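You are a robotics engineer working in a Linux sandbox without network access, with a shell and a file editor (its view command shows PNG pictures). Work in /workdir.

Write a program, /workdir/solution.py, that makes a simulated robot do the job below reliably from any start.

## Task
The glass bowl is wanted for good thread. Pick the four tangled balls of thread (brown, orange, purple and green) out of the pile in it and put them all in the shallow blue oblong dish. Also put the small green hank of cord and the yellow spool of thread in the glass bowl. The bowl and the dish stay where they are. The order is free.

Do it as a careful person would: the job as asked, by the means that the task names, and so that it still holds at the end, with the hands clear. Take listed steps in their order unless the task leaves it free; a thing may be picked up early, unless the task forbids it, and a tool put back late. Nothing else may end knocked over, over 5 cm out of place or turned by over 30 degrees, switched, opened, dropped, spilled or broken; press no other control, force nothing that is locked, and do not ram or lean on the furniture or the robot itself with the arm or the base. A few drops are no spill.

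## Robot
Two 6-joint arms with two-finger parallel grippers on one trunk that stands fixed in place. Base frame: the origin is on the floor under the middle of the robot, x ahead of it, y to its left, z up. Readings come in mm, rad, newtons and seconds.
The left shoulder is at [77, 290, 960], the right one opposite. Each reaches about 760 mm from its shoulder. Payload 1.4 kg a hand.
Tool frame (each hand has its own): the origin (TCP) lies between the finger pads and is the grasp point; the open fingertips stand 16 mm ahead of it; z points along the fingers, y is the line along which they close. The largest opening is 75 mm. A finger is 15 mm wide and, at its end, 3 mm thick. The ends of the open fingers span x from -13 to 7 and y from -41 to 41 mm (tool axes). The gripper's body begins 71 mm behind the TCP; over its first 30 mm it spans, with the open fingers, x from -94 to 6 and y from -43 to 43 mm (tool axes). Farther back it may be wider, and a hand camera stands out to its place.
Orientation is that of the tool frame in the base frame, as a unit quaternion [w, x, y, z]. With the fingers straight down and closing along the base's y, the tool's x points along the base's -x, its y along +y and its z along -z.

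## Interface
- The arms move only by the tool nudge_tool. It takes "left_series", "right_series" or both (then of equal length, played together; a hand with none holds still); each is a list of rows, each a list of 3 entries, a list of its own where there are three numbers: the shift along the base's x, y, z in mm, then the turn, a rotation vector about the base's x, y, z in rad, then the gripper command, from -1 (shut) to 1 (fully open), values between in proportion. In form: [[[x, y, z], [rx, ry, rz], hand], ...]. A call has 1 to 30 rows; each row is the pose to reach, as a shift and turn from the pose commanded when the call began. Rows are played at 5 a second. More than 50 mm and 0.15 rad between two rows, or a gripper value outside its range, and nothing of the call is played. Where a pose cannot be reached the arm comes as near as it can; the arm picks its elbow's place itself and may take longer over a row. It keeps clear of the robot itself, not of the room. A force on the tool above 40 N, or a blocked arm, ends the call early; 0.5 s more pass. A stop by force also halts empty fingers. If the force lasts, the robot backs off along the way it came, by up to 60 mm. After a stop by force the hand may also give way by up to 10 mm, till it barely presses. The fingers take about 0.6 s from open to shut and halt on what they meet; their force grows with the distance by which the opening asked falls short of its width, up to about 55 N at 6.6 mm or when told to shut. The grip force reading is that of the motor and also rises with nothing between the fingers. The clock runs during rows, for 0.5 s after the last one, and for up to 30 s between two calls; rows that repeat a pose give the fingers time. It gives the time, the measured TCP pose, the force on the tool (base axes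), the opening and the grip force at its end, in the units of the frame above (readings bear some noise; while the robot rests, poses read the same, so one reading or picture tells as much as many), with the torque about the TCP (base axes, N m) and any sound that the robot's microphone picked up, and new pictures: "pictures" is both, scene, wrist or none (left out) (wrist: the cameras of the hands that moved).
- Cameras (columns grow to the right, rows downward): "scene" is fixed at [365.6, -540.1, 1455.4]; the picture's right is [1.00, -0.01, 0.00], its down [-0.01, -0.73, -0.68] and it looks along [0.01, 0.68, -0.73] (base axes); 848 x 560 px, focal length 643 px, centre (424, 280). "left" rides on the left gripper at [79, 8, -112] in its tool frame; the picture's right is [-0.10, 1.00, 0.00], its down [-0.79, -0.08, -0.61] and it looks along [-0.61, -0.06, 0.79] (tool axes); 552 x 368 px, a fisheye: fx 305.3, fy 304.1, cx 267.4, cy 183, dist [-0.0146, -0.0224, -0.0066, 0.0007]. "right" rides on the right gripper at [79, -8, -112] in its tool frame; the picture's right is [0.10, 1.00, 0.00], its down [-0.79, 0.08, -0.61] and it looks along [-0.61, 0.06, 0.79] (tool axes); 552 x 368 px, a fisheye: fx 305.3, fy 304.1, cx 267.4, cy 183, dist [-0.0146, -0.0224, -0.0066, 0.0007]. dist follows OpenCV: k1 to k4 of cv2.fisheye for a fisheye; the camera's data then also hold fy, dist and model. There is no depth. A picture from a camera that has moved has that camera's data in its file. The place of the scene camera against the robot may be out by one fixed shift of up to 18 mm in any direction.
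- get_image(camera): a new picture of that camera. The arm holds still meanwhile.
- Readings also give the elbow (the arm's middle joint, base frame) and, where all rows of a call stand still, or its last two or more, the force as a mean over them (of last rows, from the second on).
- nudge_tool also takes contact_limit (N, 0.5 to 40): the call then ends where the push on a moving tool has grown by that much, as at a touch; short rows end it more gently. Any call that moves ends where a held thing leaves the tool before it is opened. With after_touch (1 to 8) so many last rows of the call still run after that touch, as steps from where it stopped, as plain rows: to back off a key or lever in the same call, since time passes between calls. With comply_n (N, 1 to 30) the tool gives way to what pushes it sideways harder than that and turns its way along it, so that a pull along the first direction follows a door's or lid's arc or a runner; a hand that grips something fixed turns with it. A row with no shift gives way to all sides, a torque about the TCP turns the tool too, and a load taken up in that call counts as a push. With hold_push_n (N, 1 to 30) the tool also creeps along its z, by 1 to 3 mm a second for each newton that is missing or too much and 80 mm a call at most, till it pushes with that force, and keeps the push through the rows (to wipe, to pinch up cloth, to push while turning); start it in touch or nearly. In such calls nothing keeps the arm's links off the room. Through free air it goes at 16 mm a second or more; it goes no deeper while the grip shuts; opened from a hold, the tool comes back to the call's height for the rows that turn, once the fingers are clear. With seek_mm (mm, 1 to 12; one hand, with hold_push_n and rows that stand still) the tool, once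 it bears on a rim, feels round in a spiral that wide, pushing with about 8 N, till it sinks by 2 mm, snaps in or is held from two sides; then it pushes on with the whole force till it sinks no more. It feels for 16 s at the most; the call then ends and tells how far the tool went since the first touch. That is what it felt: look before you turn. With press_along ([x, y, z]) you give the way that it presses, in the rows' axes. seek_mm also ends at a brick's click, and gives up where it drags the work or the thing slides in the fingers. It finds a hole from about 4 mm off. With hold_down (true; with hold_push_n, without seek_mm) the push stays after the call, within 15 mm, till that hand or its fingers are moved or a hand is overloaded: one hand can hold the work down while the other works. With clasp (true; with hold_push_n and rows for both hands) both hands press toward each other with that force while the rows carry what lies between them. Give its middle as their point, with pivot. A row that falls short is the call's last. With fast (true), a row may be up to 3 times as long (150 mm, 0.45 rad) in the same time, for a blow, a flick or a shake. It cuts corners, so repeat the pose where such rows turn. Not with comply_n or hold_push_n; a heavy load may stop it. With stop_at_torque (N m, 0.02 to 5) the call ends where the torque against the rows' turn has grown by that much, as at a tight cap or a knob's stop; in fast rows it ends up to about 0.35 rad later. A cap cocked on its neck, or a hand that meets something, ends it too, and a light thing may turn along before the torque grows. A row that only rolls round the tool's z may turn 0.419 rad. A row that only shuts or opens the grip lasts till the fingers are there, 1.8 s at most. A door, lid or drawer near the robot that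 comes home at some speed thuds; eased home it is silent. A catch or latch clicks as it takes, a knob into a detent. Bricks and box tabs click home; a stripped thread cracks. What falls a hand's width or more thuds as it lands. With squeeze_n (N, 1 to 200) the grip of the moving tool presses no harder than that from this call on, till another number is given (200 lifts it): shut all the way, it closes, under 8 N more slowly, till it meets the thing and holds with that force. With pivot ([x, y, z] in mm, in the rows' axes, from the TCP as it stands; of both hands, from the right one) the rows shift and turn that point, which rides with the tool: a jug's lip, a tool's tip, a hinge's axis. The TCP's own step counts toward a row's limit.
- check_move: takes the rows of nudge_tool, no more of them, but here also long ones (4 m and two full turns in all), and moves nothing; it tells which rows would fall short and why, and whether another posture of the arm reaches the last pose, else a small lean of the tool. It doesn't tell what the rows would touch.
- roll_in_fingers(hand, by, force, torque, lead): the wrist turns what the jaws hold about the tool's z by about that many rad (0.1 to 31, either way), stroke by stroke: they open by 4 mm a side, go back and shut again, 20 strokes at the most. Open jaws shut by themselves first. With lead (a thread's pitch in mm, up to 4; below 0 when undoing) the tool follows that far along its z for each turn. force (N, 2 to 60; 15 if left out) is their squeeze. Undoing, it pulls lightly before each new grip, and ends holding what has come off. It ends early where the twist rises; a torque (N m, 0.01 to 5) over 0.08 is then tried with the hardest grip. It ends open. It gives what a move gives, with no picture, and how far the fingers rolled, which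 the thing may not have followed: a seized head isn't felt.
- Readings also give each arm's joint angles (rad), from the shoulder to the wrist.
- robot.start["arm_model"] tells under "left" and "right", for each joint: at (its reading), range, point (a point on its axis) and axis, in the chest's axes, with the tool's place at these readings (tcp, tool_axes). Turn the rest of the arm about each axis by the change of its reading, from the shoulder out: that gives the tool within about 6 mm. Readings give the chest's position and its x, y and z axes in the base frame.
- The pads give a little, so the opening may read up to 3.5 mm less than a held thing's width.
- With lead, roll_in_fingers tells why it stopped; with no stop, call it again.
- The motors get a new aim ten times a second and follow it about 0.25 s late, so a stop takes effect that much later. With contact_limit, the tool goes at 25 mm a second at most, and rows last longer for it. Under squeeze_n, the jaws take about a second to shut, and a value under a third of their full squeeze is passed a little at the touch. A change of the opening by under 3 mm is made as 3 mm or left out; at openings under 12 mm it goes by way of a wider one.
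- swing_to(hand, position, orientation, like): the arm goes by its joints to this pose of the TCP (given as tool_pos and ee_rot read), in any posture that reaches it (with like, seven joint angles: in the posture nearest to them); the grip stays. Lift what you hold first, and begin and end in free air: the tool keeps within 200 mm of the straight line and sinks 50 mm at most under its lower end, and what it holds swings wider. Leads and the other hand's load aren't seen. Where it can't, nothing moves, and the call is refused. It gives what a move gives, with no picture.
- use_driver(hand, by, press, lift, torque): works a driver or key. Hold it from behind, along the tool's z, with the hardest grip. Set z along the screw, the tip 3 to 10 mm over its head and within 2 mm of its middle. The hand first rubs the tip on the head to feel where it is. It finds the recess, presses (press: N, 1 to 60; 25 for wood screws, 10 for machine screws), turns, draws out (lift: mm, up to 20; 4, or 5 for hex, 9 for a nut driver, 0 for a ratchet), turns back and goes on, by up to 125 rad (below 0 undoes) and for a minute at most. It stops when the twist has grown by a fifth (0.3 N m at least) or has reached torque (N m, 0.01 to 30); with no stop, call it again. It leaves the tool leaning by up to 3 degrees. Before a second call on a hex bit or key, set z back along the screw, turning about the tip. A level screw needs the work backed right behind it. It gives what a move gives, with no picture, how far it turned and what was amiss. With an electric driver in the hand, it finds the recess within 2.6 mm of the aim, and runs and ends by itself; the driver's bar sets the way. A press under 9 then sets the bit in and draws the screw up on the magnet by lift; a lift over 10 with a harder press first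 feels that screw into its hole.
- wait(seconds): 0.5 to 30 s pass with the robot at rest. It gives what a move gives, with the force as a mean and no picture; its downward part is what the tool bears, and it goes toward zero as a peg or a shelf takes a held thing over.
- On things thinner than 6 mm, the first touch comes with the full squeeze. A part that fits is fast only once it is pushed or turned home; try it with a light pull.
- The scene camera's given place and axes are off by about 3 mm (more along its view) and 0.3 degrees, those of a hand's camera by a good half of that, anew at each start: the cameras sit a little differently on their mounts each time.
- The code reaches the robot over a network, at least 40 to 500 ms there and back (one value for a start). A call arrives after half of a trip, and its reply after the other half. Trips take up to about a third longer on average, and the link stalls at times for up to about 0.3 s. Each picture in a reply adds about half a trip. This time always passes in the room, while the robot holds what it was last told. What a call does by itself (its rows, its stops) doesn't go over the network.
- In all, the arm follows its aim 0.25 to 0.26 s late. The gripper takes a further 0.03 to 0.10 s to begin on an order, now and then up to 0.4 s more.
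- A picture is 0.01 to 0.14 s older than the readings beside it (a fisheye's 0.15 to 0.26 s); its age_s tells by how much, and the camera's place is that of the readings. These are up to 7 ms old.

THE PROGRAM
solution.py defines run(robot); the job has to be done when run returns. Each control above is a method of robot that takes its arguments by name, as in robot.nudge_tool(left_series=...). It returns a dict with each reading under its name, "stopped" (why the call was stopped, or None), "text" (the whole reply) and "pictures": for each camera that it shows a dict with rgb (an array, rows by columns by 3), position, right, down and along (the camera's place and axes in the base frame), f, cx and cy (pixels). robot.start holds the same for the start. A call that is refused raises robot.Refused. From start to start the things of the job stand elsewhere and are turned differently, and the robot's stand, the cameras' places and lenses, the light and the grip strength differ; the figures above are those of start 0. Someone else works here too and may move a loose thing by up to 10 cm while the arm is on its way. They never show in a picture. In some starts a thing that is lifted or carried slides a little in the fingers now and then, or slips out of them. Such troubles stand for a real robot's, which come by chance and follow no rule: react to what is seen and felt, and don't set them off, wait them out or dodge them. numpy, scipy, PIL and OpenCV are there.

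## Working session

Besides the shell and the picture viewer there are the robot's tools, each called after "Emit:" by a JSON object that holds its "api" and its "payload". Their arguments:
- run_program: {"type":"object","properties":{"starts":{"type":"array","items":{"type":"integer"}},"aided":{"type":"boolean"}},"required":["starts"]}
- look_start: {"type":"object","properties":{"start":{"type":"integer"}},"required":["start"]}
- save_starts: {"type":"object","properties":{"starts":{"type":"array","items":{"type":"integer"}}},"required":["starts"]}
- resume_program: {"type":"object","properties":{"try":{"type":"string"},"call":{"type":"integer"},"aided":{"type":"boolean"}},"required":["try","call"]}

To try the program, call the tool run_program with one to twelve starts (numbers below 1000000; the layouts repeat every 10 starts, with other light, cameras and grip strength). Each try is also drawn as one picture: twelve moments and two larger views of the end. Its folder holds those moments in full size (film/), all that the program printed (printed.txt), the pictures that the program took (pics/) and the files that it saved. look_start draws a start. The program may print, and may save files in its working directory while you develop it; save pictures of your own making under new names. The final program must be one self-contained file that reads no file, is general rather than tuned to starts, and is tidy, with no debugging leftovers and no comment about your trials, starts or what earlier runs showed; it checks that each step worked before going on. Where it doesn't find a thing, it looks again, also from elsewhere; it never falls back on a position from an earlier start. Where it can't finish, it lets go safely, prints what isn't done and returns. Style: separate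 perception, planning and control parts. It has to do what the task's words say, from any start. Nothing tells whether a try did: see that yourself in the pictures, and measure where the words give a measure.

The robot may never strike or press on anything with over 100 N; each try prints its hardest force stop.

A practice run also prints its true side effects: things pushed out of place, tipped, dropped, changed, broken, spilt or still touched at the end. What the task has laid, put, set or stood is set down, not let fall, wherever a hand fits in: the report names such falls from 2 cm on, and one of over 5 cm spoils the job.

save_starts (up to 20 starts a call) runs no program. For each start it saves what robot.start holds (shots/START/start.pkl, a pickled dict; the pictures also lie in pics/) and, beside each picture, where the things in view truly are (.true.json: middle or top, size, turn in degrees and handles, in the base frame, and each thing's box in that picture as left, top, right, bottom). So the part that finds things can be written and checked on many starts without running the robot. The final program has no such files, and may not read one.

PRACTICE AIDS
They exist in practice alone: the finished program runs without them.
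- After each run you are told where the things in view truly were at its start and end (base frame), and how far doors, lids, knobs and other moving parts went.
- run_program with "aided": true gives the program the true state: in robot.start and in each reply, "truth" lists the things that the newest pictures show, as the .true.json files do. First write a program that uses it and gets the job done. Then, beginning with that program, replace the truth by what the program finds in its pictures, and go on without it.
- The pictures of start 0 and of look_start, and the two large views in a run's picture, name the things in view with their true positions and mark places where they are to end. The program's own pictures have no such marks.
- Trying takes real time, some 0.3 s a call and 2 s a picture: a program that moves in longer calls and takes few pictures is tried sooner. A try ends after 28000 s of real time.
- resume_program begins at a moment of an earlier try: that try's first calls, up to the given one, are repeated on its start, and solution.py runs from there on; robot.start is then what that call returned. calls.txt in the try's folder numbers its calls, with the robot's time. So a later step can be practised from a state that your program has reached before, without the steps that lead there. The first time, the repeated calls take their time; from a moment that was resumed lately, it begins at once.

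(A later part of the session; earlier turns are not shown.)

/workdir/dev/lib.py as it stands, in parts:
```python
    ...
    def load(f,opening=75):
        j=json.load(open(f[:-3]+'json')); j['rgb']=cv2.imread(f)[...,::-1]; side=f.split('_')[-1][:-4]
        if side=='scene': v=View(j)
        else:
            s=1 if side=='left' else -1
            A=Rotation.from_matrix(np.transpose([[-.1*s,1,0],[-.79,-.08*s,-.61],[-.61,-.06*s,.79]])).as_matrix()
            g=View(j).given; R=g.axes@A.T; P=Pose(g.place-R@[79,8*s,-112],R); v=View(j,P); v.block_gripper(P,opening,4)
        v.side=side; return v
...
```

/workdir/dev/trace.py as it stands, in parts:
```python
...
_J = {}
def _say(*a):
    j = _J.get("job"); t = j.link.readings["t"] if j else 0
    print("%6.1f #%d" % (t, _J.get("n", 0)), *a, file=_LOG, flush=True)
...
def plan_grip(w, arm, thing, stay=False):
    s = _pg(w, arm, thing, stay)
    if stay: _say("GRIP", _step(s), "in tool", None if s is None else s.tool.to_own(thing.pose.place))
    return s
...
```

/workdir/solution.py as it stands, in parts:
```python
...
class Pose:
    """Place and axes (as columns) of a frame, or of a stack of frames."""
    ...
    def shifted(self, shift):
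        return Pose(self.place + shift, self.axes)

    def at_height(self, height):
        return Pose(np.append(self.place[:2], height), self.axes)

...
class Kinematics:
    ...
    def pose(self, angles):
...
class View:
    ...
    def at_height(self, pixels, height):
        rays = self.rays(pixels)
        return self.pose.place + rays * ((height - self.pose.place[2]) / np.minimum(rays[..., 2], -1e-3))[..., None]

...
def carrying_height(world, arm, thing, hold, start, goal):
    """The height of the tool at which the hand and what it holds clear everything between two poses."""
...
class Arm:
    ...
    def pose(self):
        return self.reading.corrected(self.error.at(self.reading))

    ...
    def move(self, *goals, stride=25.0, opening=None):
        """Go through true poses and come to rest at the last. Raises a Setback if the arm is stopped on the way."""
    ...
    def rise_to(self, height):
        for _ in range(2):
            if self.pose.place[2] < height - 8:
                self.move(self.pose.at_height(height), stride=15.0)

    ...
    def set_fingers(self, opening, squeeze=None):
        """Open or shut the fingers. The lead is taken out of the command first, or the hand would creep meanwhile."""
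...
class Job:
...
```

Emit:
{"api": "run_program", "payload": {"starts": [50,51,53,54,55,59]}}

```text
start 50: the program ran to its end; ended at 342 s after 152 calls; force stops 0; side effects: none; picture: runs/014_start50/film.png
truly, at the start (base frame, mm): thread tangle middle [521.0, 54.0, 798.0], turned -93.0 degrees; washing tablet dish middle [470.0, -139.0, 750.0], turned -90.0 degrees; thread tangle middle [520.0, 26.0, 767.0], turned -90.0 degrees; thread tangle middle [541.0, 62.0, 767.0], turned -90.0 degrees; thread tangle middle [499.0, 63.0, 767.0], turned -90.0 degrees; cord hank middle [590.0, 235.0, 754.0], turned -160.0 degrees; glass bowl middle [520.0, 50.0, 768.0], turned -90.0 degrees; thread spool middle [432.0, 159.0, 770.0], turned -160.0 degrees; mouse middle [497.0, -272.0, 759.0], turned -76.0 degrees; desk mat middle [562.0, -78.0, 741.0], turned -88.0 degrees; order slip middle [563.0, 368.0, 740.0], its own corners [[474.0, 466.0, 740.0], [438.0, 323.0, 740.0], [652.0, 270.0, 740.0], [687.0, 413.0, 740.0]], 100% lying open; laptop cord middle [651.0, 187.0, 747.0]; stapler arm middle [543.0, 435.0, 764.0], turned to -0.0 degrees (shut 0.0, open 7.0)
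truly, at the end (base frame, mm): thread tangle middle [466.0, -161.0, 762.0], turned 18.0 degrees; washing tablet dish middle [470.0, -139.0, 750.0], turned -90.0 degrees; thread tangle middle [456.0, -201.0, 766.0], turned 115.0 degrees; thread tangle middle [443.0, -104.0, 764.0], turned -113.0 degrees; thread tangle middle [498.0, -102.0, 764.0], turned -54.0 degrees; cord hank middle [507.0, 66.0, 763.0], turned -175.0 degrees; glass bowl middle [520.0, 50.0, 768.0], turned -90.0 degrees; thread spool middle [532.0, 35.0, 777.0], turned -140.0 degrees; printer output tray middle [405.0, -470.0, 761.0], slid to 75.0 (shut 0.0, open 85.0); newspaper middle [370.0, -610.0, 896.0], its own corners [[562.0, -486.0, 896.0], [182.0, -479.0, 896.0], [178.0, -734.0, 897.0], [558.0, -741.0, 897.0]], 100% lying open; scanner lid middle [374.0, -624.0, 890.0], turned to -0.0 degrees (shut 0.0, open 70.0); mouse middle [497.0, -272.0, 759.0], turned -76.0 degrees; sheet of paper middle [405.0, -620.0, 897.0], its own corners [[565.0, -534.0, 897.0], [270.0, -498.0, 897.0], [245.0, -706.0, 896.0], [540.0, -742.0, 896.0]], 100% lying open; stapler arm middle [543.0, 435.0, 764.0], turned to -0.0 degrees (shut 0.0, open 7.0); ink tank printer middle [405.0, -670.0, 874.0], turned -180.0 degrees; order slip middle [563.0, 368.0, 740.0], its own corners [[474.0, 466.0, 740.0], [438.0, 323.0, 740.0], [652.0, 270.0, 740.0], [687.0, 413.0, 740.0]], 100% lying open
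truly, parts that move: stapler arm turns from 0 (shut) to 7 (open) degrees: -0 at the start, -0 to -0 on the way, -0 at the end; printer output tray slides from 0 (shut) to 85 (open) mm: 75 at the start, 75 to 75 on the way, 75 at the end; scanner lid turns from 0 (shut) to 70 (open) degrees: -0 at the start, -0 to -0 on the way, -0 at the end; laptop lid turns from 0 (shut) to 105 (open) degrees: -0 at the start, -0 to -0 on the way, -0 at the end; printer power key slides from 0 (shut) to 3 (open) mm: -0 at the start, -0 to -0 on the way, -0 at the end; printer copy key slides from 0 (shut) to 3 (open) mm: -0 at the start, -0 to -0 on the way, -0 at the end
Setback: the brown ball is not where it was set down
Done: the four balls are in the dish; the hank and the spool are in the bowl.

start 51: the program ran to its end; ended at 300 s after 138 calls; force stops 0; side effects: none; picture: runs/014_start51/film.png
truly, at the start (base frame, mm): thread tangle middle [521.0, 54.0, 798.0], turned -93.0 degrees; washing tablet dish middle [470.0, -139.0, 750.0], turned -90.0 degrees; thread tangle middle [520.0, 26.0, 767.0], turned -90.0 degrees; thread tangle middle [541.0, 62.0, 767.0], turned -90.0 degrees; thread tangle middle [499.0, 62.0, 767.0], turned -90.0 degrees; cord hank middle [509.0, 165.0, 754.0], turned 139.0 degrees; glass bowl middle [520.0, 50.0, 768.0], turned -90.0 degrees; thread spool middle [430.0, 157.0, 770.0], turned 82.0 degrees; mouse middle [497.0, -272.0, 759.0], turned -76.0 degrees; desk mat middle [562.0, -78.0, 741.0], turned -89.0 degrees; order slip middle [563.0, 368.0, 740.0], its own corners [[474.0, 466.0, 740.0], [438.0, 323.0, 740.0], [652.0, 269.0, 740.0], [687.0, 413.0, 740.0]], 100% lying open
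truly, at the end (base frame, mm): thread tangle middle [494.0, -105.0, 764.0], turned -84.0 degrees; washing tablet dish middle [470.0, -139.0, 750.0], turned -90.0 degrees; thread tangle middle [475.0, -199.0, 763.0], turned 78.0 degrees; thread tangle middle [454.0, -99.0, 764.0], turned -136.0 degrees; thread tangle middle [456.0, -171.0, 764.0], turned -63.0 degrees; cord hank middle [523.0, 28.0, 760.0], turned 178.0 degrees; glass bowl middle [520.0, 50.0, 768.0], turned -90.0 degrees; thread spool middle [512.0, 63.0, 777.0], turned 90.0 degrees; printer output tray middle [405.0, -471.0, 761.0], slid to 75.0 (shut 0.0, open 85.0); newspaper middle [370.0, -610.0, 896.0], its own corners [[562.0, -486.0, 896.0], [182.0, -479.0, 896.0], [178.0, -734.0, 897.0], [558.0, -741.0, 897.0]], 100% lying open; scanner lid middle [374.0, -624.0, 890.0], turned to -0.0 degrees (shut 0.0, open 70.0); mouse middle [497.0, -272.0, 759.0], turned -76.0 degrees; sheet of paper middle [405.0, -620.0, 897.0], its own corners [[565.0, -534.0, 897.0], [270.0, -498.0, 897.0], [245.0, -706.0, 896.0], [539.0, -742.0, 896.0]], 100% lying open; stapler arm middle [543.0, 434.0, 764.0], turned to -0.0 degrees (shut 0.0, open 7.0); ink tank printer middle [405.0, -670.0, 874.0], turned 180.0 degrees; order slip middle [563.0, 368.0, 740.0], its own corners [[474.0, 466.0, 740.0], [438.0, 323.0, 740.0], [652.0, 269.0, 740.0], [687.0, 413.0, 740.0]], 100% lying open
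truly, parts that move: stapler arm turns from 0 (shut) to 7 (open) degrees: -0 at the start, -0 to -0 on the way, -0 at the end; printer output tray slides from 0 (shut) to 85 (open) mm: 75 at the start, 75 to 75 on the way, 75 at the end; scanner lid turns from 0 (shut) to 70 (open) degrees: -0 at the start, -0 to -0 on the way, -0 at the end; laptop lid turns from 0 (shut) to 105 (open) degrees: -0 at the start, -0 to -0 on the way, -0 at the end; printer power key slides from 0 (shut) to 3 (open) mm: -0 at the start, -0 to -0 on the way, -0 at the end; printer copy key slides from 0 (shut) to 3 (open) mm: -0 at the start, -0 to -0 on the way, -0 at the end
Done: the four balls are in the dish; the hank and the spool are in the bowl.

start 53: the program ran to its end; ended at 325 s after 150 calls; force stops 0; side effects: none; picture: runs/014_start53/film.png
truly, at the start (base frame, mm): thread tangle middle [571.0, 4.0, 798.0], turned -93.0 degrees; washing tablet dish middle [520.0, -189.0, 750.0], turned -90.0 degrees; thread tangle middle [570.0, -24.0, 767.0], turned -90.0 degrees; thread tangle middle [591.0, 12.0, 767.0], turned -90.0 degrees; thread tangle middle [549.0, 12.0, 767.0], turned -90.0 degrees; cord hank middle [583.0, 135.0, 753.0], turned -103.0 degrees; glass bowl middle [570.0, 0.0, 768.0], turned -90.0 degrees; thread spool middle [498.0, 137.0, 770.0], turned -24.0 degrees; mouse middle [547.0, -322.0, 759.0], turned -76.0 degrees; desk mat middle [612.0, -128.0, 741.0], turned -89.0 degrees; order slip middle [613.0, 318.0, 740.0], its own corners [[524.0, 416.0, 740.0], [488.0, 272.0, 740.0], [702.0, 219.0, 740.0], [737.0, 363.0, 740.0]], 100% lying open; stapler arm middle [593.0, 384.0, 764.0], turned to -0.0 degrees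 (shut 0.0, open 7.0)
truly, at the end (base frame, mm): thread tangle middle [509.0, -214.0, 762.0], turned 83.0 degrees; washing tablet dish middle [520.0, -190.0, 750.0], turned -90.0 degrees; thread tangle middle [536.0, -239.0, 764.0], turned 154.0 degrees; thread tangle middle [533.0, -150.0, 764.0], turned -127.0 degrees; thread tangle middle [497.0, -152.0, 764.0], turned -60.0 degrees; cord hank middle [566.0, -22.0, 760.0], turned -20.0 degrees; glass bowl middle [570.0, 0.0, 768.0], turned -90.0 degrees; thread spool middle [569.0, 22.0, 777.0], turned -81.0 degrees; printer output tray middle [455.0, -521.0, 761.0], slid to 75.0 (shut 0.0, open 85.0); mouse middle [547.0, -322.0, 759.0], turned -76.0 degrees; newspaper middle [420.0, -660.0, 896.0], its own corners [[612.0, -536.0, 896.0], [232.0, -529.0, 896.0], [228.0, -784.0, 897.0], [608.0, -791.0, 897.0]], 100% lying open; scanner lid middle [424.0, -674.0, 890.0], turned to -0.0 degrees (shut 0.0, open 70.0); sheet of paper middle [455.0, -670.0, 897.0], its own corners [[615.0, -584.0, 897.0], [320.0, -548.0, 897.0], [295.0, -756.0, 896.0], [589.0, -792.0, 896.0]], 100% lying open; stapler arm middle [593.0, 384.0, 764.0], turned to -0.0 degrees (shut 0.0, open 7.0)
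truly, parts that move: stapler arm turns from 0 (shut) to 7 (open) degrees: -0 at the start, -0 to -0 on the way, -0 at the end; printer output tray slides from 0 (shut) to 85 (open) mm: 75 at the start, 75 to 75 on the way, 75 at the end; scanner lid turns from 0 (shut) to 70 (open) degrees: -0 at the start, -0 to -0 on the way, -0 at the end; laptop lid turns from 0 (shut) to 105 (open) degrees: -0 at the start, -0 to -0 on the way, -0 at the end; printer power key slides from 0 (shut) to 3 (open) mm: -0 at the start, -0 to -0 on the way, -0 at the end; printer copy key slides from 0 (shut) to 3 (open) mm: -0 at the start, -0 to -0 on the way, -0 at the end; printer cleaning key slides from 0 (shut) to 3 (open) mm: -0 at the start, -0 to -0 on the way, -0 at the end; extension board switch turns from -7 (shut) to 7 (open) degrees: 7 at the start, 7 to 7 on the way, 7 at the end
Setback: the brown ball is not where it was set down
Done: the four balls are in the dish; the hank and the spool are in the bowl.

start 54: the program ran to its end; ended at 406 s after 182 calls; force stops 0; side effects: none; picture: runs/014_start54/film.png
truly, at the start (base frame, mm): thread tangle middle [521.0, 54.0, 798.0], turned -93.0 degrees; washing tablet dish middle [470.0, -139.0, 750.0], turned -90.0 degrees; thread tangle middle [520.0, 26.0, 767.0], turned -90.0 degrees; thread tangle middle [541.0, 62.0, 767.0], turned -90.0 degrees; thread tangle middle [499.0, 62.0, 767.0], turned -90.0 degrees; cord hank middle [647.0, 123.0, 761.0], turned 11.0 degrees; glass bowl middle [520.0, 50.0, 768.0], turned -90.0 degrees; thread spool middle [432.0, 186.0, 770.0], turned -100.0 degrees; mouse middle [497.0, -272.0, 759.0], turned -76.0 degrees; desk mat middle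 [562.0, -78.0, 741.0], turned -89.0 degrees; order slip middle [563.0, 368.0, 740.0], its own corners [[474.0, 466.0, 740.0], [438.0, 323.0, 740.0], [652.0, 269.0, 740.0], [687.0, 413.0, 740.0]], 100% lying open; stapler arm middle [543.0, 434.0, 764.0], turned to -0.0 degrees (shut 0.0, open 7.0)
truly, at the end (base frame, mm): thread tangle middle [462.0, -156.0, 762.0], turned 19.0 degrees; washing tablet dish middle [470.0, -139.0, 750.0], turned -90.0 degrees; thread tangle middle [444.0, -102.0, 764.0], turned -166.0 degrees; thread tangle middle [481.0, -190.0, 764.0], turned -123.0 degrees; thread tangle middle [479.0, -106.0, 766.0], turned -90.0 degrees; cord hank middle [525.0, 67.0, 763.0], turned -10.0 degrees; glass bowl middle [520.0, 50.0, 768.0], turned -90.0 degrees; thread spool middle [519.0, 27.0, 777.0], turned 99.0 degrees; printer output tray middle [405.0, -471.0, 761.0], slid to 75.0 (shut 0.0, open 85.0); newspaper middle [370.0, -610.0, 896.0], its own corners [[562.0, -486.0, 896.0], [182.0, -479.0, 896.0], [178.0, -734.0, 897.0], [558.0, -741.0, 897.0]], 100% lying open; scanner lid middle [374.0, -624.0, 890.0], turned to -0.0 degrees (shut 0.0, open 70.0); mouse middle [497.0, -272.0, 759.0], turned -76.0 degrees; sheet of paper middle [405.0, -620.0, 897.0], its own corners [[565.0, -534.0, 897.0], [270.0, -498.0, 897.0], [245.0, -706.0, 896.0], [539.0, -742.0, 896.0]], 100% lying open; stapler arm middle [543.0, 434.0, 764.0], turned to -0.0 degrees (shut 0.0, open 7.0); order slip middle [563.0, 368.0, 740.0], its own corners [[474.0, 466.0, 740.0], [438.0, 323.0, 740.0], [652.0, 269.0, 740.0], [687.0, 413.0, 740.0]], 100% lying open; ink tank printer middle [405.0, -670.0, 874.0], turned 180.0 degrees
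truly, parts that move: stapler arm turns from 0 (shut) to 7 (open) degrees: -0 at the start, -0 to -0 on the way, -0 at the end; printer output tray slides from 0 (shut) to 85 (open) mm: 75 at the start, 75 to 75 on the way, 75 at the end; scanner lid turns from 0 (shut) to 70 (open) degrees: -0 at the start, -0 to -0 on the way, -0 at the end; laptop lid turns from 0 (shut) to 105 (open) degrees: -0 at the start, -0 to -0 on the way, -0 at the end; printer power key slides from 0 (shut) to 3 (open) mm: -0 at the start, -0 to -0 on the way, -0 at the end; printer copy key slides from 0 (shut) to 3 (open) mm: -0 at the start, -0 to -0 on the way, -0 at the end; extension board switch turns from -7 (shut) to 7 (open) degrees: 7 at the start, 7 to 7 on the way, 7 at the end; printer cleaning key slides from 0 (shut) to 3 (open) mm: -0 at the start, -0 to -0 on the way, -0 at the end
Setback: the brown ball is not where it was set down
Done: the four balls are in the dish; the hank and the spool are in the bowl.

start 55: the program ran to its end; ended at 306 s after 135 calls; force stops 0; side effects: none; picture: runs/014_start55/film.png
truly, at the start (base frame, mm): thread tangle middle [521.0, 54.0, 798.0], turned -93.0 degrees; washing tablet dish middle [470.0, -139.0, 750.0], turned -90.0 degrees; thread tangle middle [520.0, 26.0, 767.0], turned -90.0 degrees; thread tangle middle [541.0, 62.0, 767.0], turned -90.0 degrees; thread tangle middle [499.0, 62.0, 767.0], turned -90.0 degrees; cord hank middle [470.0, 182.0, 756.0], turned -106.0 degrees; glass bowl middle [520.0, 50.0, 768.0], turned -90.0 degrees; thread spool middle [443.0, 150.0, 770.0], turned 89.0 degrees; order slip middle [563.0, 368.0, 740.0], its own corners [[474.0, 466.0, 740.0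], [438.0, 323.0, 740.0], [652.0, 269.0, 740.0], [687.0, 413.0, 740.0]], 100% lying open; stapler arm middle [543.0, 434.0, 764.0], turned to -0.0 degrees (shut 0.0, open 7.0); desk mat middle [562.0, -78.0, 741.0], turned -89.0 degrees; mouse middle [497.0, -272.0, 759.0], turned -76.0 degrees; stapler middle [555.0, 426.0, 750.0], turned -125.0 degrees; laptop cord middle [651.0, 186.0, 747.0]; chalk holder middle [622.0, 382.0, 750.0], turned -35.0 degrees
truly, at the end (base frame, mm): thread tangle middle [497.0, -107.0, 764.0], turned -87.0 degrees; washing tablet dish middle [470.0, -139.0, 750.0], turned -90.0 degrees; thread tangle middle [500.0, -171.0, 764.0], turned 2.0 degrees; thread tangle middle [459.0, -104.0, 764.0], turned -132.0 degrees; thread tangle middle [459.0, -183.0, 764.0], turned -90.0 degrees; cord hank middle [539.0, 43.0, 763.0], turned -100.0 degrees; glass bowl middle [520.0, 50.0, 768.0], turned -90.0 degrees; thread spool middle [497.0, 47.0, 777.0], turned 110.0 degrees; printer output tray middle [405.0, -471.0, 761.0], slid to 75.0 (shut 0.0, open 85.0); newspaper middle [370.0, -610.0, 896.0], its own corners [[562.0, -486.0, 896.0], [182.0, -479.0, 896.0], [178.0, -734.0, 897.0], [558.0, -741.0, 897.0]], 100% lying open; scanner lid middle [374.0, -624.0, 890.0], turned to -0.0 degrees (shut 0.0, open 70.0); mouse middle [497.0, -272.0, 759.0], turned -76.0 degrees; sheet of paper middle [405.0, -620.0, 897.0], its own corners [[565.0, -534.0, 897.0], [270.0, -498.0, 897.0], [245.0, -706.0, 896.0], [539.0, -742.0, 896.0]], 100% lying open; stapler arm middle [543.0, 434.0, 764.0], turned to -0.0 degrees (shut 0.0, open 7.0); ink tank printer middle [405.0, -670.0, 874.0], turned 180.0 degrees; order slip middle [563.0, 368.0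, 740.0], its own corners [[474.0, 466.0, 740.0], [438.0, 323.0, 740.0], [652.0, 269.0, 740.0], [687.0, 413.0, 740.0]], 100% lying open
truly, parts that move: stapler arm turns from 0 (shut) to 7 (open) degrees: -0 at the start, -0 to -0 on the way, -0 at the end; printer output tray slides from 0 (shut) to 85 (open) mm: 75 at the start, 75 to 75 on the way, 75 at the end; scanner lid turns from 0 (shut) to 70 (open) degrees: -0 at the start, -0 to -0 on the way, -0 at the end; laptop lid turns from 0 (shut) to 105 (open) degrees: -0 at the start, -0 to -0 on the way, -0 at the end; printer power key slides from 0 (shut) to 3 (open) mm: -0 at the start, -0 to -0 on the way, -0 at the end; printer copy key slides from 0 (shut) to 3 (open) mm: -0 at the start, -0 to -0 on the way, -0 at the end; print head slides from 0 (shut) to 180 (open) mm: 0 at the start, 0 to 0 on the way, 0 at the end
Done: the four balls are in the dish; the hank and the spool are in the bowl.

start 59: the program ran to its end; ended at 378 s after 150 calls; force stops 0; side effects: none; picture: runs/014_start59/film.png
truly, at the start (base frame, mm): thread tangle middle [521.0, 4.0, 798.0], turned -93.0 degrees; washing tablet dish middle [470.0, -189.0, 750.0], turned -90.0 degrees; thread tangle middle [520.0, -24.0, 767.0], turned -90.0 degrees; thread tangle middle [541.0, 12.0, 767.0], turned -90.0 degrees; thread tangle middle [499.0, 12.0, 767.0], turned -90.0 degrees; cord hank middle [564.0, 114.0, 757.0], turned 106.0 degrees; glass bowl middle [520.0, 0.0, 768.0], turned -90.0 degrees; thread spool middle [441.0, 112.0, 770.0], turned 90.0 degrees; desk mat middle [562.0, -128.0, 741.0], turned -89.0 degrees; mouse middle [497.0, -322.0, 759.0], turned -76.0 degrees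; order slip middle [563.0, 318.0, 740.0], its own corners [[474.0, 416.0, 740.0], [438.0, 273.0, 740.0], [652.0, 219.0, 740.0], [687.0, 363.0, 740.0]], 100% lying open; stapler arm middle [543.0, 384.0, 764.0], turned to -0.0 degrees (shut 0.0, open 7.0); stapler middle [555.0, 376.0, 750.0], turned -125.0 degrees; laptop cord middle [651.0, 136.0, 747.0]; chalk holder middle [622.0, 332.0, 750.0], turned -35.0 degrees
truly, at the end (base frame, mm): thread tangle middle [468.0, -217.0, 762.0], turned 127.0 degrees; washing tablet dish middle [470.0, -189.0, 750.0], turned -90.0 degrees; thread tangle middle [486.0, -149.0, 764.0], turned -173.0 degrees; thread tangle middle [443.0, -147.0, 764.0], turned -118.0 degrees; thread tangle middle [464.0, -255.0, 764.0], turned 3.0 degrees; cord hank middle [533.0, -12.0, 760.0], turned 41.0 degrees; glass bowl middle [520.0, 0.0, 768.0], turned -90.0 degrees; thread spool middle [494.0, 9.0, 777.0], turned 79.0 degrees; mouse middle [497.0, -322.0, 759.0], turned -76.0 degrees; printer output tray middle [405.0, -521.0, 761.0], slid to 75.0 (shut 0.0, open 85.0); newspaper middle [370.0, -660.0, 896.0], its own corners [[562.0, -536.0, 896.0], [182.0, -529.0, 896.0], [178.0, -784.0, 897.0], [558.0, -791.0, 897.0]], 100% lying open; stapler arm middle [543.0, 384.0, 764.0], turned to -0.0 degrees (shut 0.0, open 7.0); scanner lid middle [374.0, -674.0, 890.0], turned to -0.0 degrees (shut 0.0, open 70.0); sheet of paper middle [405.0, -670.0, 897.0], its own corners [[565.0, -584.0, 897.0], [270.0, -548.0, 897.0], [245.0, -756.0, 896.0], [539.0, -792.0, 896.0]], 100% lying open; order slip middle [563.0, 318.0, 740.0], its own corners [[474.0, 416.0, 740.0], [438.0, 273.0, 740.0], [652.0, 219.0, 740.0], [687.0, 363.0, 740.0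]], 100% lying open; stapler middle [555.0, 376.0, 750.0], turned -125.0 degrees
truly, parts that move: stapler arm turns from 0 (shut) to 7 (open) degrees: -0 at the start, -0 to -0 on the way, -0 at the end; printer output tray slides from 0 (shut) to 85 (open) mm: 75 at the start, 75 to 75 on the way, 75 at the end; scanner lid turns from 0 (shut) to 70 (open) degrees: -0 at the start, -0 to -0 on the way, -0 at the end; laptop lid turns from 0 (shut) to 105 (open) degrees: -0 at the start, -0 to -0 on the way, -0 at the end; printer power key slides from 0 (shut) to 3 (open) mm: -0 at the start, -0 to -0 on the way, -0 at the end; printer copy key slides from 0 (shut) to 3 (open) mm: -0 at the start, -0 to -0 on the way, -0 at the end; extension board switch turns from -7 (shut) to 7 (open) degrees: 7 at the start, 7 to 7 on the way, 7 at the end
Setback: the brown ball is not where it was set down
Done: the four balls are in the dish; the hank and the spool are in the bowl.
```

```bash
cd /workdir && cat > dev/faults.py <<'E'


# ---- development only: injected faults, to exercise the recovery ----
_F = {"dropped": set(), "stale": set()}
def _rng():
    if "rng" not in _F:
        r = _J["job"].link.robot.start
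        _F["rng"] = np.random.default_rng(int(r["pictures"]["scene"]["rgb"].astype(np.int64).sum()))
    return _F["rng"]
_carry0 = Job.carry
def _carry(self, release):
    thing, arm = release.thing, release.arm
    if thing.name not in _F["dropped"]:
        _F["dropped"].add(thing.name)
        if _rng().random() < (0.5 if "ball" in thing.name else 1.0):
            height = max(carrying_height(self.world, arm, thing, self.load.hold, arm.pose, release.tool), release.tool.place[2] + 25)
            arm.rise_to(height)
            f = _rng().uniform(0.25, 0.6) if "ball" in thing.name else _rng().uniform(0.0, 0.45)
            place = arm.pose.place + f * (release.tool.at_height(height).place - arm.pose.place) + np.append(_rng().uniform(-25, 25, 2), 0)
            arm.move(Pose(place, arm.pose.axes), stride=18.0)
            _say("FAULT drop", thing.name, place)
            arm.set_fingers(60.0); arm.set_fingers(0.0)
    _carry0(self, release)
Job.carry = _carry
_pick0 = Job.pick_up
def _pick(self, grip):
    t = grip.thing
    if t.name not in _F["stale"]:
        _F["stale"].add(t.name)
        if "ball" not in t.name and _rng().random() < 0.4:
            a = _rng().uniform(0, 6.28); shift = _rng().uniform(12, 60) * np.array([np.cos(a), np.sin(a), 0])
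            _say("FAULT stale", t.name, shift)
            t.pose = t.pose.shifted(shift); grip = plan_grip(self.world, grip.arm, t) or grip
    _pick0(self, grip)
Job.pick_up = _pick
E
cat > dev/build.sh <<'E'
#!/bin/bash
cd /workdir; cat src/*.py > solution.py
if [ "$1" = trace ] || [ "$1" = faults ]; then cat dev/trace.py >> solution.py; fi
if [ "$1" = faults ]; then cat dev/faults.py >> solution.py; fi
python -m py_compile solution.py && echo built $1
E
cp -r src dev/src_014; dev/build.sh faults
```

```text
built faults
```

Emit:
{"api": "run_program", "payload": {"starts": [61,62,63,66,67], "aided": true}}

```text
start 61: the program ran to its end; ended at 637 s after 265 calls; force stops 0; side effects: none; picture: runs/015_start61/film.png
truly, at the start (base frame, mm): thread tangle middle [521.0, 54.0, 798.0], turned -93.0 degrees; washing tablet dish middle [470.0, -139.0, 750.0], turned -90.0 degrees; thread tangle middle [520.0, 26.0, 767.0], turned -90.0 degrees; thread tangle middle [541.0, 62.0, 767.0], turned -90.0 degrees; thread tangle middle [499.0, 62.0, 767.0], turned -90.0 degrees; cord hank middle [509.0, 165.0, 754.0], turned 139.0 degrees; glass bowl middle [520.0, 50.0, 768.0], turned -90.0 degrees; thread spool middle [430.0, 157.0, 770.0], turned 82.0 degrees; mouse middle [497.0, -272.0, 759.0], turned -76.0 degrees; desk mat middle [562.0, -78.0, 741.0], turned -89.0 degrees; order slip middle [563.0, 368.0, 740.0], its own corners [[474.0, 466.0, 740.0], [438.0, 323.0, 740.0], [652.0, 269.0, 740.0], [687.0, 413.0, 740.0]], 100% lying open; laptop cord middle [651.0, 186.0, 747.0]; stapler arm middle [543.0, 434.0, 764.0], turned to -0.0 degrees (shut 0.0, open 7.0)
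truly, at the end (base frame, mm): thread tangle middle [454.0, -175.0, 765.0], turned -105.0 degrees; washing tablet dish middle [470.0, -139.0, 750.0], turned -90.0 degrees; thread tangle middle [483.0, -195.0, 763.0], turned -123.0 degrees; thread tangle middle [443.0, -105.0, 764.0], turned -107.0 degrees; thread tangle middle [498.0, -102.0, 764.0], turned -62.0 degrees; cord hank middle [506.0, 30.0, 760.0], turned 148.0 degrees; glass bowl middle [520.0, 50.0, 768.0], turned -90.0 degrees; thread spool middle [532.0, 65.0, 763.0], turned -141.0 degrees; printer output tray middle [405.0, -471.0, 761.0], slid to 75.0 (shut 0.0, open 85.0); newspaper middle [370.0, -610.0, 896.0], its own corners [[562.0, -486.0, 896.0], [182.0, -479.0, 896.0], [178.0, -734.0, 897.0], [558.0, -741.0, 897.0]], 100% lying open; scanner lid middle [374.0, -624.0, 890.0], turned to -0.0 degrees (shut 0.0, open 70.0); mouse middle [497.0, -272.0, 759.0], turned -76.0 degrees; sheet of paper middle [405.0, -620.0, 897.0], its own corners [[565.0, -534.0, 897.0], [270.0, -498.0, 897.0], [245.0, -706.0, 896.0], [539.0, -742.0, 896.0]], 100% lying open; stapler arm middle [543.0, 434.0, 764.0], turned to -0.0 degrees (shut 0.0, open 7.0); ink tank printer middle [405.0, -670.0, 874.0], turned 180.0 degrees; order slip middle [563.0, 368.0, 740.0], its own corners [[474.0, 466.0, 740.0], [438.0, 323.0, 740.0], [652.0, 269.0, 740.0], [687.0, 413.0, 740.0]], 100% lying open
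truly, parts that move: stapler arm turns from 0 (shut) to 7 (open) degrees: -0 at the start, -0 to -0 on the way, -0 at the end; printer output tray slides from 0 (shut) to 85 (open) mm: 75 at the start, 75 to 75 on the way, 75 at the end; scanner lid turns from 0 (shut) to 70 (open) degrees: -0 at the start, -0 to -0 on the way, -0 at the end; laptop lid turns from 0 (shut) to 105 (open) degrees: -0 at the start, -0 to -0 on the way, -0 at the end; printer power key slides from 0 (shut) to 3 (open) mm: -0 at the start, -0 to -0 on the way, -0 at the end; printer copy key slides from 0 (shut) to 3 (open) mm: -0 at the start, -0 to -0 on the way, -0 at the end; print head slides from 0 (shut) to 180 (open) mm: 0 at the start, 0 to 0 on the way, 0 at the end; extension board switch turns from -7 (shut) to 7 (open) degrees: 7 at the start, 7 to 7 on the way, 7 at the end
Setback: the orange ball has slipped out
Setback: the hank is not where it was
Setback: the left hand did not get to its place
Setback: the hank has slipped out
Setback: the spool has slipped out
Done: the four balls are in the dish; the hank and the spool are in the bowl.

start 62: the program ran to its end; ended at 642 s after 272 calls; force stops 0; side effects: none; picture: runs/015_start62/film.png
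truly, at the start (base frame, mm): thread tangle middle [521.0, 54.0, 798.0], turned -93.0 degrees; washing tablet dish middle [470.0, -139.0, 750.0], turned -90.0 degrees; thread tangle middle [520.0, 26.0, 767.0], turned -90.0 degrees; thread tangle middle [541.0, 62.0, 767.0], turned -90.0 degrees; thread tangle middle [499.0, 62.0, 767.0], turned -90.0 degrees; cord hank middle [524.0, 171.0, 753.0], turned 132.0 degrees; glass bowl middle [520.0, 50.0, 768.0], turned -90.0 degrees; thread spool middle [445.0, 173.0, 770.0], turned 174.0 degrees; mouse middle [497.0, -272.0, 759.0], turned -76.0 degrees; desk mat middle [562.0, -78.0, 741.0], turned -89.0 degrees; printer output tray middle [405.0, -471.0, 761.0], slid to 75.0 (shut 0.0, open 85.0); order slip middle [563.0, 368.0, 740.0], its own corners [[474.0, 466.0, 740.0], [438.0, 323.0, 740.0], [652.0, 269.0, 740.0], [687.0, 413.0, 740.0]], 100% lying open; stapler arm middle [543.0, 434.0, 764.0], turned to -0.0 degrees (shut 0.0, open 7.0)
truly, at the end (base frame, mm): thread tangle middle [441.0, -189.0, 764.0], turned -103.0 degrees; washing tablet dish middle [470.0, -139.0, 750.0], turned -90.0 degrees; thread tangle middle [448.0, -101.0, 762.0], turned 92.0 degrees; thread tangle middle [492.0, -178.0, 764.0], turned -115.0 degrees; thread tangle middle [492.0, -102.0, 764.0], turned -70.0 degrees; cord hank middle [527.0, 24.0, 765.0], turned 172.0 degrees; glass bowl middle [520.0, 50.0, 768.0], turned -90.0 degrees; thread spool middle [511.0, 66.0, 777.0], turned 122.0 degrees; printer output tray middle [405.0, -471.0, 761.0], slid to 75.0 (shut 0.0, open 85.0); newspaper middle [370.0, -610.0, 896.0], its own corners [[562.0, -486.0, 896.0], [182.0, -479.0, 896.0], [178.0, -734.0, 897.0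], [558.0, -741.0, 897.0]], 100% lying open; scanner lid middle [374.0, -624.0, 890.0], turned to -0.0 degrees (shut 0.0, open 70.0); mouse middle [497.0, -272.0, 759.0], turned -76.0 degrees; sheet of paper middle [405.0, -620.0, 897.0], its own corners [[565.0, -534.0, 897.0], [270.0, -498.0, 897.0], [245.0, -706.0, 896.0], [539.0, -742.0, 896.0]], 100% lying open; stapler arm middle [543.0, 434.0, 764.0], turned to -0.0 degrees (shut 0.0, open 7.0); order slip middle [563.0, 368.0, 740.0], its own corners [[474.0, 466.0, 740.0], [438.0, 323.0, 740.0], [652.0, 269.0, 740.0], [687.0, 413.0, 740.0]], 100% lying open; ink tank printer middle [405.0, -670.0, 874.0], turned 180.0 degrees
truly, parts that move: printer output tray slides from 0 (shut) to 85 (open) mm: 75 at the start, 75 to 75 on the way, 75 at the end; stapler arm turns from 0 (shut) to 7 (open) degrees: -0 at the start, -0 to -0 on the way, -0 at the end; scanner lid turns from 0 (shut) to 70 (open) degrees: -0 at the start, -0 to -0 on the way, -0 at the end; laptop lid turns from 0 (shut) to 105 (open) degrees: -0 at the start, -0 to -0 on the way, -0 at the end; printer power key slides from 0 (shut) to 3 (open) mm: -0 at the start, -0 to -0 on the way, -0 at the end; printer copy key slides from 0 (shut) to 3 (open) mm: -0 at the start, -0 to -0 on the way, -0 at the end; extension board switch turns from -7 (shut) to 7 (open) degrees: 7 at the start, 7 to 7 on the way, 7 at the end
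Setback: the orange ball has slipped out
Setback: the purple ball has slipped out
Setback: the hank has slipped out
Setback: the fingers did not get a proper grip on the hank
Setback: the spool has slipped out
Done: the four balls are in the dish; the hank and the spool are in the bowl.

start 63: the program ran to its end; ended at 714 s after 294 calls; force stops 0; side effects: none; picture: runs/015_start63/film.png
truly, at the start (base frame, mm): thread tangle middle [571.0, 4.0, 798.0], turned -93.0 degrees; washing tablet dish middle [520.0, -189.0, 750.0], turned -90.0 degrees; thread tangle middle [570.0, -24.0, 767.0], turned -90.0 degrees; thread tangle middle [591.0, 12.0, 767.0], turned -90.0 degrees; thread tangle middle [549.0, 12.0, 767.0], turned -90.0 degrees; cord hank middle [583.0, 135.0, 753.0], turned -103.0 degrees; glass bowl middle [570.0, 0.0, 768.0], turned -90.0 degrees; thread spool middle [498.0, 137.0, 770.0], turned -24.0 degrees
truly, at the end (base frame, mm): thread tangle middle [541.0, -112.0, 764.0], turned -177.0 degrees; washing tablet dish middle [520.0, -189.0, 750.0], turned -90.0 degrees; thread tangle middle [499.0, -233.0, 764.0], turned -79.0 degrees; thread tangle middle [492.0, -156.0, 762.0], turned -47.0 degrees; thread tangle middle [540.0, -237.0, 762.0], turned -75.0 degrees; cord hank middle [578.0, -20.0, 763.0], turned -5.0 degrees; glass bowl middle [570.0, 0.0, 768.0], turned -90.0 degrees; thread spool middle [562.0, -15.0, 786.0], turned 59.0 degrees; printer output tray middle [455.0, -521.0, 761.0], slid to 75.0 (shut 0.0, open 85.0); mouse middle [547.0, -322.0, 759.0], turned -76.0 degrees; newspaper middle [420.0, -660.0, 896.0], its own corners [[612.0, -536.0, 896.0], [232.0, -529.0, 896.0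], [228.0, -784.0, 897.0], [608.0, -791.0, 897.0]], 100% lying open; scanner lid middle [424.0, -674.0, 890.0], turned to -0.0 degrees (shut 0.0, open 70.0); stapler arm middle [593.0, 384.0, 764.0], turned to -0.0 degrees (shut 0.0, open 7.0); sheet of paper middle [455.0, -670.0, 897.0], its own corners [[615.0, -584.0, 897.0], [320.0, -548.0, 897.0], [295.0, -756.0, 896.0], [589.0, -792.0, 896.0]], 100% lying open
truly, parts that move: stapler arm turns from 0 (shut) to 7 (open) degrees: -0 at the start, -0 to -0 on the way, -0 at the end; printer output tray slides from 0 (shut) to 85 (open) mm: 75 at the start, 75 to 75 on the way, 75 at the end; scanner lid turns from 0 (shut) to 70 (open) degrees: -0 at the start, -0 to -0 on the way, -0 at the end; laptop lid turns from 0 (shut) to 105 (open) degrees: -0 at the start, -0 to -0 on the way, -0 at the end; printer power key slides from 0 (shut) to 3 (open) mm: -0 at the start, -0 to -0 on the way, -0 at the end; extension board switch turns from -7 (shut) to 7 (open) degrees: 7 at the start, 7 to 7 on the way, 7 at the end; print head slides from 0 (shut) to 180 (open) mm: 0 at the start, 0 to 0 on the way, 0 at the end; printer copy key slides from 0 (shut) to 3 (open) mm: -0 at the start, -0 to -0 on the way, -0 at the end
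Setback: the brown ball has slipped out
Setback: the purple ball has slipped out
Setback: the green ball has slipped out
Setback: the hank has slipped out
Setback: the spool is not where it was
Setback: the spool has slipped out
Setback: the right hand did not get to its place
Done: the four balls are in the dish; the hank and the spool are in the bowl.

start 66: the program ran to its end; ended at 643 s after 268 calls; force stops 0; side effects: none; picture: runs/015_start66/film.png
truly, at the start (base frame, mm): thread tangle middle [521.0, 4.0, 798.0], turned -93.0 degrees; washing tablet dish middle [470.0, -189.0, 750.0], turned -90.0 degrees; thread tangle middle [520.0, -24.0, 767.0], turned -90.0 degrees; thread tangle middle [541.0, 12.0, 767.0], turned -90.0 degrees; thread tangle middle [499.0, 12.0, 767.0], turned -90.0 degrees; cord hank middle [571.0, 164.0, 756.0], turned -17.0 degrees; glass bowl middle [520.0, 0.0, 768.0], turned -90.0 degrees; thread spool middle [424.0, 128.0, 770.0], turned 89.0 degrees; desk mat middle [562.0, -128.0, 741.0], turned -89.0 degrees; mouse middle [497.0, -322.0, 759.0], turned -76.0 degrees
truly, at the end (base frame, mm): thread tangle middle [462.0, -158.0, 762.0], turned -40.0 degrees; washing tablet dish middle [470.0, -189.0, 750.0], turned -90.0 degrees; thread tangle middle [479.0, -113.0, 765.0], turned -22.0 degrees; thread tangle middle [486.0, -248.0, 764.0], turned 87.0 degrees; thread tangle middle [451.0, -209.0, 764.0], turned -177.0 degrees; cord hank middle [528.0, -20.0, 763.0], turned 51.0 degrees; glass bowl middle [520.0, 0.0, 768.0], turned -90.0 degrees; thread spool middle [497.0, 15.0, 777.0], turned 47.0 degrees; printer output tray middle [405.0, -521.0, 761.0], slid to 75.0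 (shut 0.0, open 85.0); mouse middle [497.0, -322.0, 759.0], turned -76.0 degrees; newspaper middle [370.0, -660.0, 896.0], its own corners [[562.0, -536.0, 896.0], [182.0, -529.0, 896.0], [178.0, -784.0, 897.0], [558.0, -791.0, 897.0]], 100% lying open; stapler arm middle [543.0, 384.0, 764.0], turned to -0.0 degrees (shut 0.0, open 7.0); scanner lid middle [374.0, -674.0, 890.0], turned to -0.0 degrees (shut 0.0, open 70.0); sheet of paper middle [405.0, -670.0, 897.0], its own corners [[565.0, -584.0, 897.0], [270.0, -548.0, 897.0], [245.0, -756.0, 896.0], [539.0, -792.0, 896.0]], 100% lying open; order slip middle [563.0, 318.0, 740.0], its own corners [[474.0, 416.0, 740.0], [438.0, 273.0, 740.0], [652.0, 219.0, 740.0], [687.0, 363.0, 740.0]], 100% lying open; stapler middle [555.0, 376.0, 750.0], turned -125.0 degrees
truly, parts that move: stapler arm turns from 0 (shut) to 7 (open) degrees: -0 at the start, -0 to -0 on the way, -0 at the end; printer output tray slides from 0 (shut) to 85 (open) mm: 75 at the start, 75 to 75 on the way, 75 at the end; scanner lid turns from 0 (shut) to 70 (open) degrees: -0 at the start, -0 to -0 on the way, -0 at the end; laptop lid turns from 0 (shut) to 105 (open) degrees: -0 at the start, -0 to -0 on the way, -0 at the end; extension board switch turns from -7 (shut) to 7 (open) degrees: 7 at the start, 7 to 7 on the way, 7 at the end; printer power key slides from 0 (shut) to 3 (open) mm: -0 at the start, -0 to -0 on the way, -0 at the end
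Setback: the brown ball has slipped out
Setback: the purple ball has slipped out
Setback: the green ball is not where it was set down
Setback: the orange ball has slipped out
Setback: the purple ball is not where it was set down
Setback: the hank has slipped out
Setback: the spool has slipped out
Done: the four balls are in the dish; the hank and the spool are in the bowl.

start 67: the program ran to its end; ended at 898 s after 327 calls; force stops 0; side effects: none; picture: runs/015_start67/film.png
truly, at the start (base frame, mm): thread tangle middle [571.0, 104.0, 798.0], turned -93.0 degrees; washing tablet dish middle [520.0, -89.0, 750.0], turned -90.0 degrees; thread tangle middle [570.0, 76.0, 767.0], turned -90.0 degrees; thread tangle middle [591.0, 112.0, 767.0], turned -90.0 degrees; thread tangle middle [549.0, 112.0, 767.0], turned -90.0 degrees; cord hank middle [661.0, 169.0, 753.0], turned -155.0 degrees; glass bowl middle [570.0, 100.0, 768.0], turned -90.0 degrees; thread spool middle [485.0, 230.0, 770.0], turned -28.0 degrees; mouse middle [547.0, -222.0, 759.0], turned -76.0 degrees; desk mat middle [612.0, -28.0, 741.0], turned -89.0 degrees; order slip middle [613.0, 418.0, 740.0], its own corners [[524.0, 516.0, 740.0], [488.0, 372.0, 740.0], [702.0, 319.0, 740.0], [737.0, 463.0, 740.0]], 100% lying open
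truly, at the end (base frame, mm): thread tangle middle [543.0, -12.0, 762.0], turned -127.0 degrees; washing tablet dish middle [520.0, -89.0, 750.0], turned -90.0 degrees; thread tangle middle [517.0, -132.0, 764.0], turned -99.0 degrees; thread tangle middle [507.0, -49.0, 764.0], turned -130.0 degrees; thread tangle middle [547.0, -80.0, 763.0], turned 36.0 degrees; cord hank middle [580.0, 119.0, 763.0], turned 130.0 degrees; glass bowl middle [570.0, 99.0, 768.0], turned -90.0 degrees; thread spool middle [551.0, 90.0, 777.0], turned -67.0 degrees; newspaper middle [420.0, -560.0, 896.0], its own corners [[612.0, -436.0, 896.0], [232.0, -429.0, 896.0], [228.0, -684.0, 897.0], [608.0, -691.0, 897.0]], 100% lying open; printer output tray middle [455.0, -421.0, 761.0], slid to 75.0 (shut 0.0, open 85.0); scanner lid middle [424.0, -574.0, 890.0], turned to -0.0 degrees (shut 0.0, open 70.0); sheet of paper middle [455.0, -570.0, 897.0], its own corners [[615.0, -484.0, 897.0], [320.0, -448.0, 897.0], [295.0, -656.0, 896.0], [589.0, -692.0, 896.0]], 100% lying open; mouse middle [547.0, -222.0, 759.0], turned -76.0 degrees; ink tank printer middle [455.0, -620.0, 874.0], turned 180.0 degrees
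truly, parts that move: scanner lid turns from 0 (shut) to 70 (open) degrees: -0 at the start, -0 to -0 on the way, -0 at the end; printer output tray slides from 0 (shut) to 85 (open) mm: 75 at the start, 75 to 75 on the way, 75 at the end; stapler arm turns from 0 (shut) to 7 (open) degrees: -0 at the start, -0 to -0 on the way, -0 at the end; laptop lid turns from 0 (shut) to 105 (open) degrees: -0 at the start, -0 to -0 on the way, -0 at the end; printer power key slides from 0 (shut) to 3 (open) mm: -0 at the start, -0 to -0 on the way, -0 at the end; printer copy key slides from 0 (shut) to 3 (open) mm: -0 at the start, -0 to -0 on the way, -0 at the end; print head slides from 0 (shut) to 180 (open) mm: 0 at the start, 0 to 0 on the way, 0 at the end
Setback: the brown ball has slipped out
Setback: the green ball has slipped out
Setback: the hank has slipped out
Setback: the left hand did not get to its place
Setback: the fingers did not get a proper grip on the hank
Setback: the spool has slipped out
Done: the four balls are in the dish; the hank and the spool are in the bowl.
```

```bash
cd /workdir; for s in 63 67; do echo == $s; grep -E "FAULT|DRAG|SETBACK|GRIP|SOUND|STOPPED" runs/015_start$s/trace.txt | cut -c1-150; done; echo; tail -62 runs/015_start63/trace.txt | grep -v register | cut -c1-180 | grep -v -E "ball|dish|laptop"
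```

```text
== 63
  48.9 #18 GRIP brown ball right cost 4.9 op 65 at [566.7   3.1 799.2] tilt 38 slope 0 roll -4 lee 59 in tool [-3. -0.  1.]
  64.4 #25 FAULT drop brown ball [522.1 -76.8 832. ]
  71.0 #27 SETBACK the brown ball has slipped out
 119.7 #45 GRIP purple ball right cost 9.4 op 47 at [588.3  11.  771.3] tilt 38 slope 0 roll -13 lee 37 in tool [-3.  0.  4.]
 135.9 #52 FAULT drop purple ball [ 550.3 -155.3  835.7]
 142.5 #54 SETBACK the purple ball has slipped out
 188.3 #72 GRIP green ball right cost 11.8 op 47 at [546.4   4.1 777.6] tilt 25 slope -12 roll 76 lee 23 in tool [-3. -0.  7.]
 200.9 #78 FAULT drop green ball [514.9 -40.2 832.6]
 207.5 #80 SETBACK the green ball has slipped out
 258.9 #98 GRIP orange ball right cost 11.8 op 47 at [562.  -17.8 776. ] tilt 25 slope 12 roll -73 lee 28 in tool [-3.  0.  7.]
 288.7 #114 GRIP green ball right cost 8.0 op 47 at [536.7   2.  772.6] tilt 23 slope 6 roll -25 lee 32 in tool [-3. -0.  4.]
 325.5 #133 GRIP hank left cost 26.7 op 55 at [583.4 143.6 760.1] tilt 30 slope 0 roll -56 lee 30 in tool [-3. -3. 10.]
 325.5 #133 DRAG None
 342.9 #141 FAULT drop hank [559.2 105.4 838.1]
 349.3 #143 SETBACK the hank has slipped out
 399.7 #162 GRIP hank left cost 20.3 op 55 at [565.6 136.2 767.1] tilt 30 slope 0 roll 56 lee 41 in tool [-3.  0. 10.]
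 432.4 #178 FAULT stale spool [-18.3  18.6   0. ]
 437.1 #180 SETBACK the spool is not where it was
 481.2 #197 GRIP spool right cost 4.2 op 55 at [496.  135.3 778.9] tilt 38 slope 0 roll 1 lee 35 in tool [3.1 0.  8.9]
 498.8 #206 FAULT drop spool [530.1 103.2 847. ]
 505.2 #208 SETBACK the spool has slipped out
 550.8 #225 GRIP spool right cost 17.0 op 42 at [485.4  87.  764.5] tilt 30 slope 0 roll -25 lee 41 in tool [-4.  -0.  10.8]
 575.3 #236 SETBACK the right hand did not get to its place
== 67
  60.0 #19 GRIP brown ball left cost 6.3 op 65 at [567.4 103.6 800.9] tilt 23 slope -6 roll -9 lee 36 in tool [-3.  0.  4.]
  75.4 #25 FAULT drop brown ball [554.5  71.1 826.7]
  82.7 #27 SETBACK the brown ball has slipped out
 140.6 #46 GRIP purple ball left cost 14.4 op 55 at [589.3 105.7 773.1] tilt 19 slope -12 roll 58 lee 28 in tool [-3. -3.  7.]
 182.1 #64 GRIP orange ball left cost 9.3 op 47 at [574.4  76.  773.9] tilt 23 slope 0 roll 13 lee 28 in tool [-3.  0.  4.]
 222.6 #81 GRIP green ball left cost 9.7 op 47 at [551.2 100.6 774.2] tilt 10 slope -6 roll 100 lee 35 in tool [-3.  3.  4.]
 238.1 #87 FAULT drop green ball [569.6  42.1 829. ]
 245.8 #89 SETBACK the green ball has slipped out
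 304.7 #108 GRIP green ball left cost 7.3 op 55 at [583.6  88.7 768.4] tilt 30 slope 0 roll 21 lee 51 in tool [-3.  0.  4.]
 346.4 #126 GRIP brown ball left cost 13.3 op 47 at [539.3  71.2 772.7] tilt 16 slope -6 roll 54 lee 40 in tool [-3. -3.  7.]
 390.2 #145 GRIP hank left cost 61.0 op 52 at [653.5 171.9 759.7] tilt 38 slope 0 roll -26 lee 31 in tool [-6.9  1.9 13. ]
 390.2 #145 DRAG ('hank left cost 23.1 op 60 at [659.1 171.8 758.5] tilt 45 slope 0 roll -34 lee 36', array([-11.5,  27.7,   0. ]))
 470.8 #173 GRIP hank left cost 21.1 op 45 at [657.3 187.9 761.2] tilt 31 slope -6 roll 11 lee 18 in tool [ 3.1 -0.9  6.6]
 491.1 #181 FAULT drop hank [645.5 176.  840.8]
 498.4 #183 SETBACK the hank has slipped out
 554.1 #202 GRIP hank left cost 28.9 op 50 at [637.9 183.3 760.1] tilt 30 slope 0 roll -28 lee 23 in tool [-3. -0. 10.]
 562.5 #205 SETBACK the left hand did not get to its place
 622.6 #225 GRIP hank left cost 34.7 op 60 at [643.7 180.8 762.8] tilt 30 slope 0 roll 113 lee 13 in tool [-3.  0. 10.]
 622.6 #225 DRAG None
 634.9 #230 SETBACK the fingers did not get a proper grip on the hank
 695.1 #250 GRIP hank left cost 42.3 op 45 at [648.2 183.8 759.8] tilt 30 slope 0 roll -9 lee 22 in tool [ 3.  -4.2  6.5]
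 695.1 #250 DRAG None
 738.5 #270 GRIP spool left cost 1.9 op 55 at [483.9 226.1 776.1] tilt 23 slope 0 roll -1 lee 156 in tool [ 0.8 -0.  10.2]
 754.1 #276 FAULT drop spool [489.7 230.2 842.9]
 761.1 #278 SETBACK the spool has slipped out
 817.0 #297 GRIP spool left cost 1.9 op 55 at [493.6 224.4 776.1] tilt 23 slope 0 roll 71 lee 112 in tool [ 0.8  0.  10.2]

 581.2 #241 release spool right cost 41.1 op 48 at [558.4 -19.4 786.1] tilt 12 slope -12 roll 115 lee 8
 585.0 #242   move right z57 miss [-0.2  1.8  4.2] turn 0.6 F [-2.2  1.   1.9] op 27.3
 586.8 #243   move right z41 miss [ 1.1  1.6 10.3] turn 0.7 F [-7.5 -3.1  4. ] op 27.3
 588.5 #244   fingers 47.80304021167094 -> 48.4 force 0.1 shift [-0.6  0.2 -2.5]
 590.3 #245   move right z90 miss [ -2.1  -2.2 -14.5] turn 1.4 F [ 0.1  0.4 -1. ] op 48.4
 591.7 #246   move right z90 miss [1.9 0.9 4.5] turn 0.7 F [-1.1  1.  -2.1] op 48.4
 593.3 #248   follow spool True [ 6.4 -3.   0. ] 0.89/0.75 err[ 5.3 -2.5  0.1]
 628.2 #263 survey: desk 745.3 marks 222 views 7 cpu 5.4 off [-4.8  0.4  3.3]
 628.2 #263     bowl (array([565.7,   0.6, 745.3]), '', '', 'err[  0.5   0.2 -26. ]')
 628.2 #263     hank None
 628.2 #263     spool (array([561.1, -14.9, 786.1]), array([-0.8,  0.6,  0.1]), '0.37', 'err[ 3.9 -0.3 -3.2]')
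 665.7 #278 survey: desk 745.3 marks 222 views 7 cpu 5.6 off [-4.8  0.4  3.3]
 665.7 #278     bowl (array([565.9,   0.1, 745.3]), '', '', 'err[  0.6  -0.3 -26. ]')
 665.7 #278     hank None
 665.7 #278     spool (array([561.2, -15.1, 785.4]), array([-0.8,  0.6,  0.1]), '0.33', 'err[ 4.  -0.5 -3.9]')
 704.7 #293 survey: desk 745.3 marks 222 views 7 cpu 5.4 off [-4.8  0.4  3.3]
 704.7 #293     bowl (array([566.1,   0.3, 745.3]), '', '', 'err[  0.9  -0.1 -26. ]')
 704.7 #293     hank (array([574.4, -21.1, 769.1]), array([-0.7,  0.7,  0. ]), '0.28', 'err[ 1.1 -1.5  2.8]')
 704.7 #293     spool (array([561.2, -15. , 786.1]), array([-0.8,  0.6,  0.1]), '0.48', 'err[ 3.9 -0.4 -3.2]')
```

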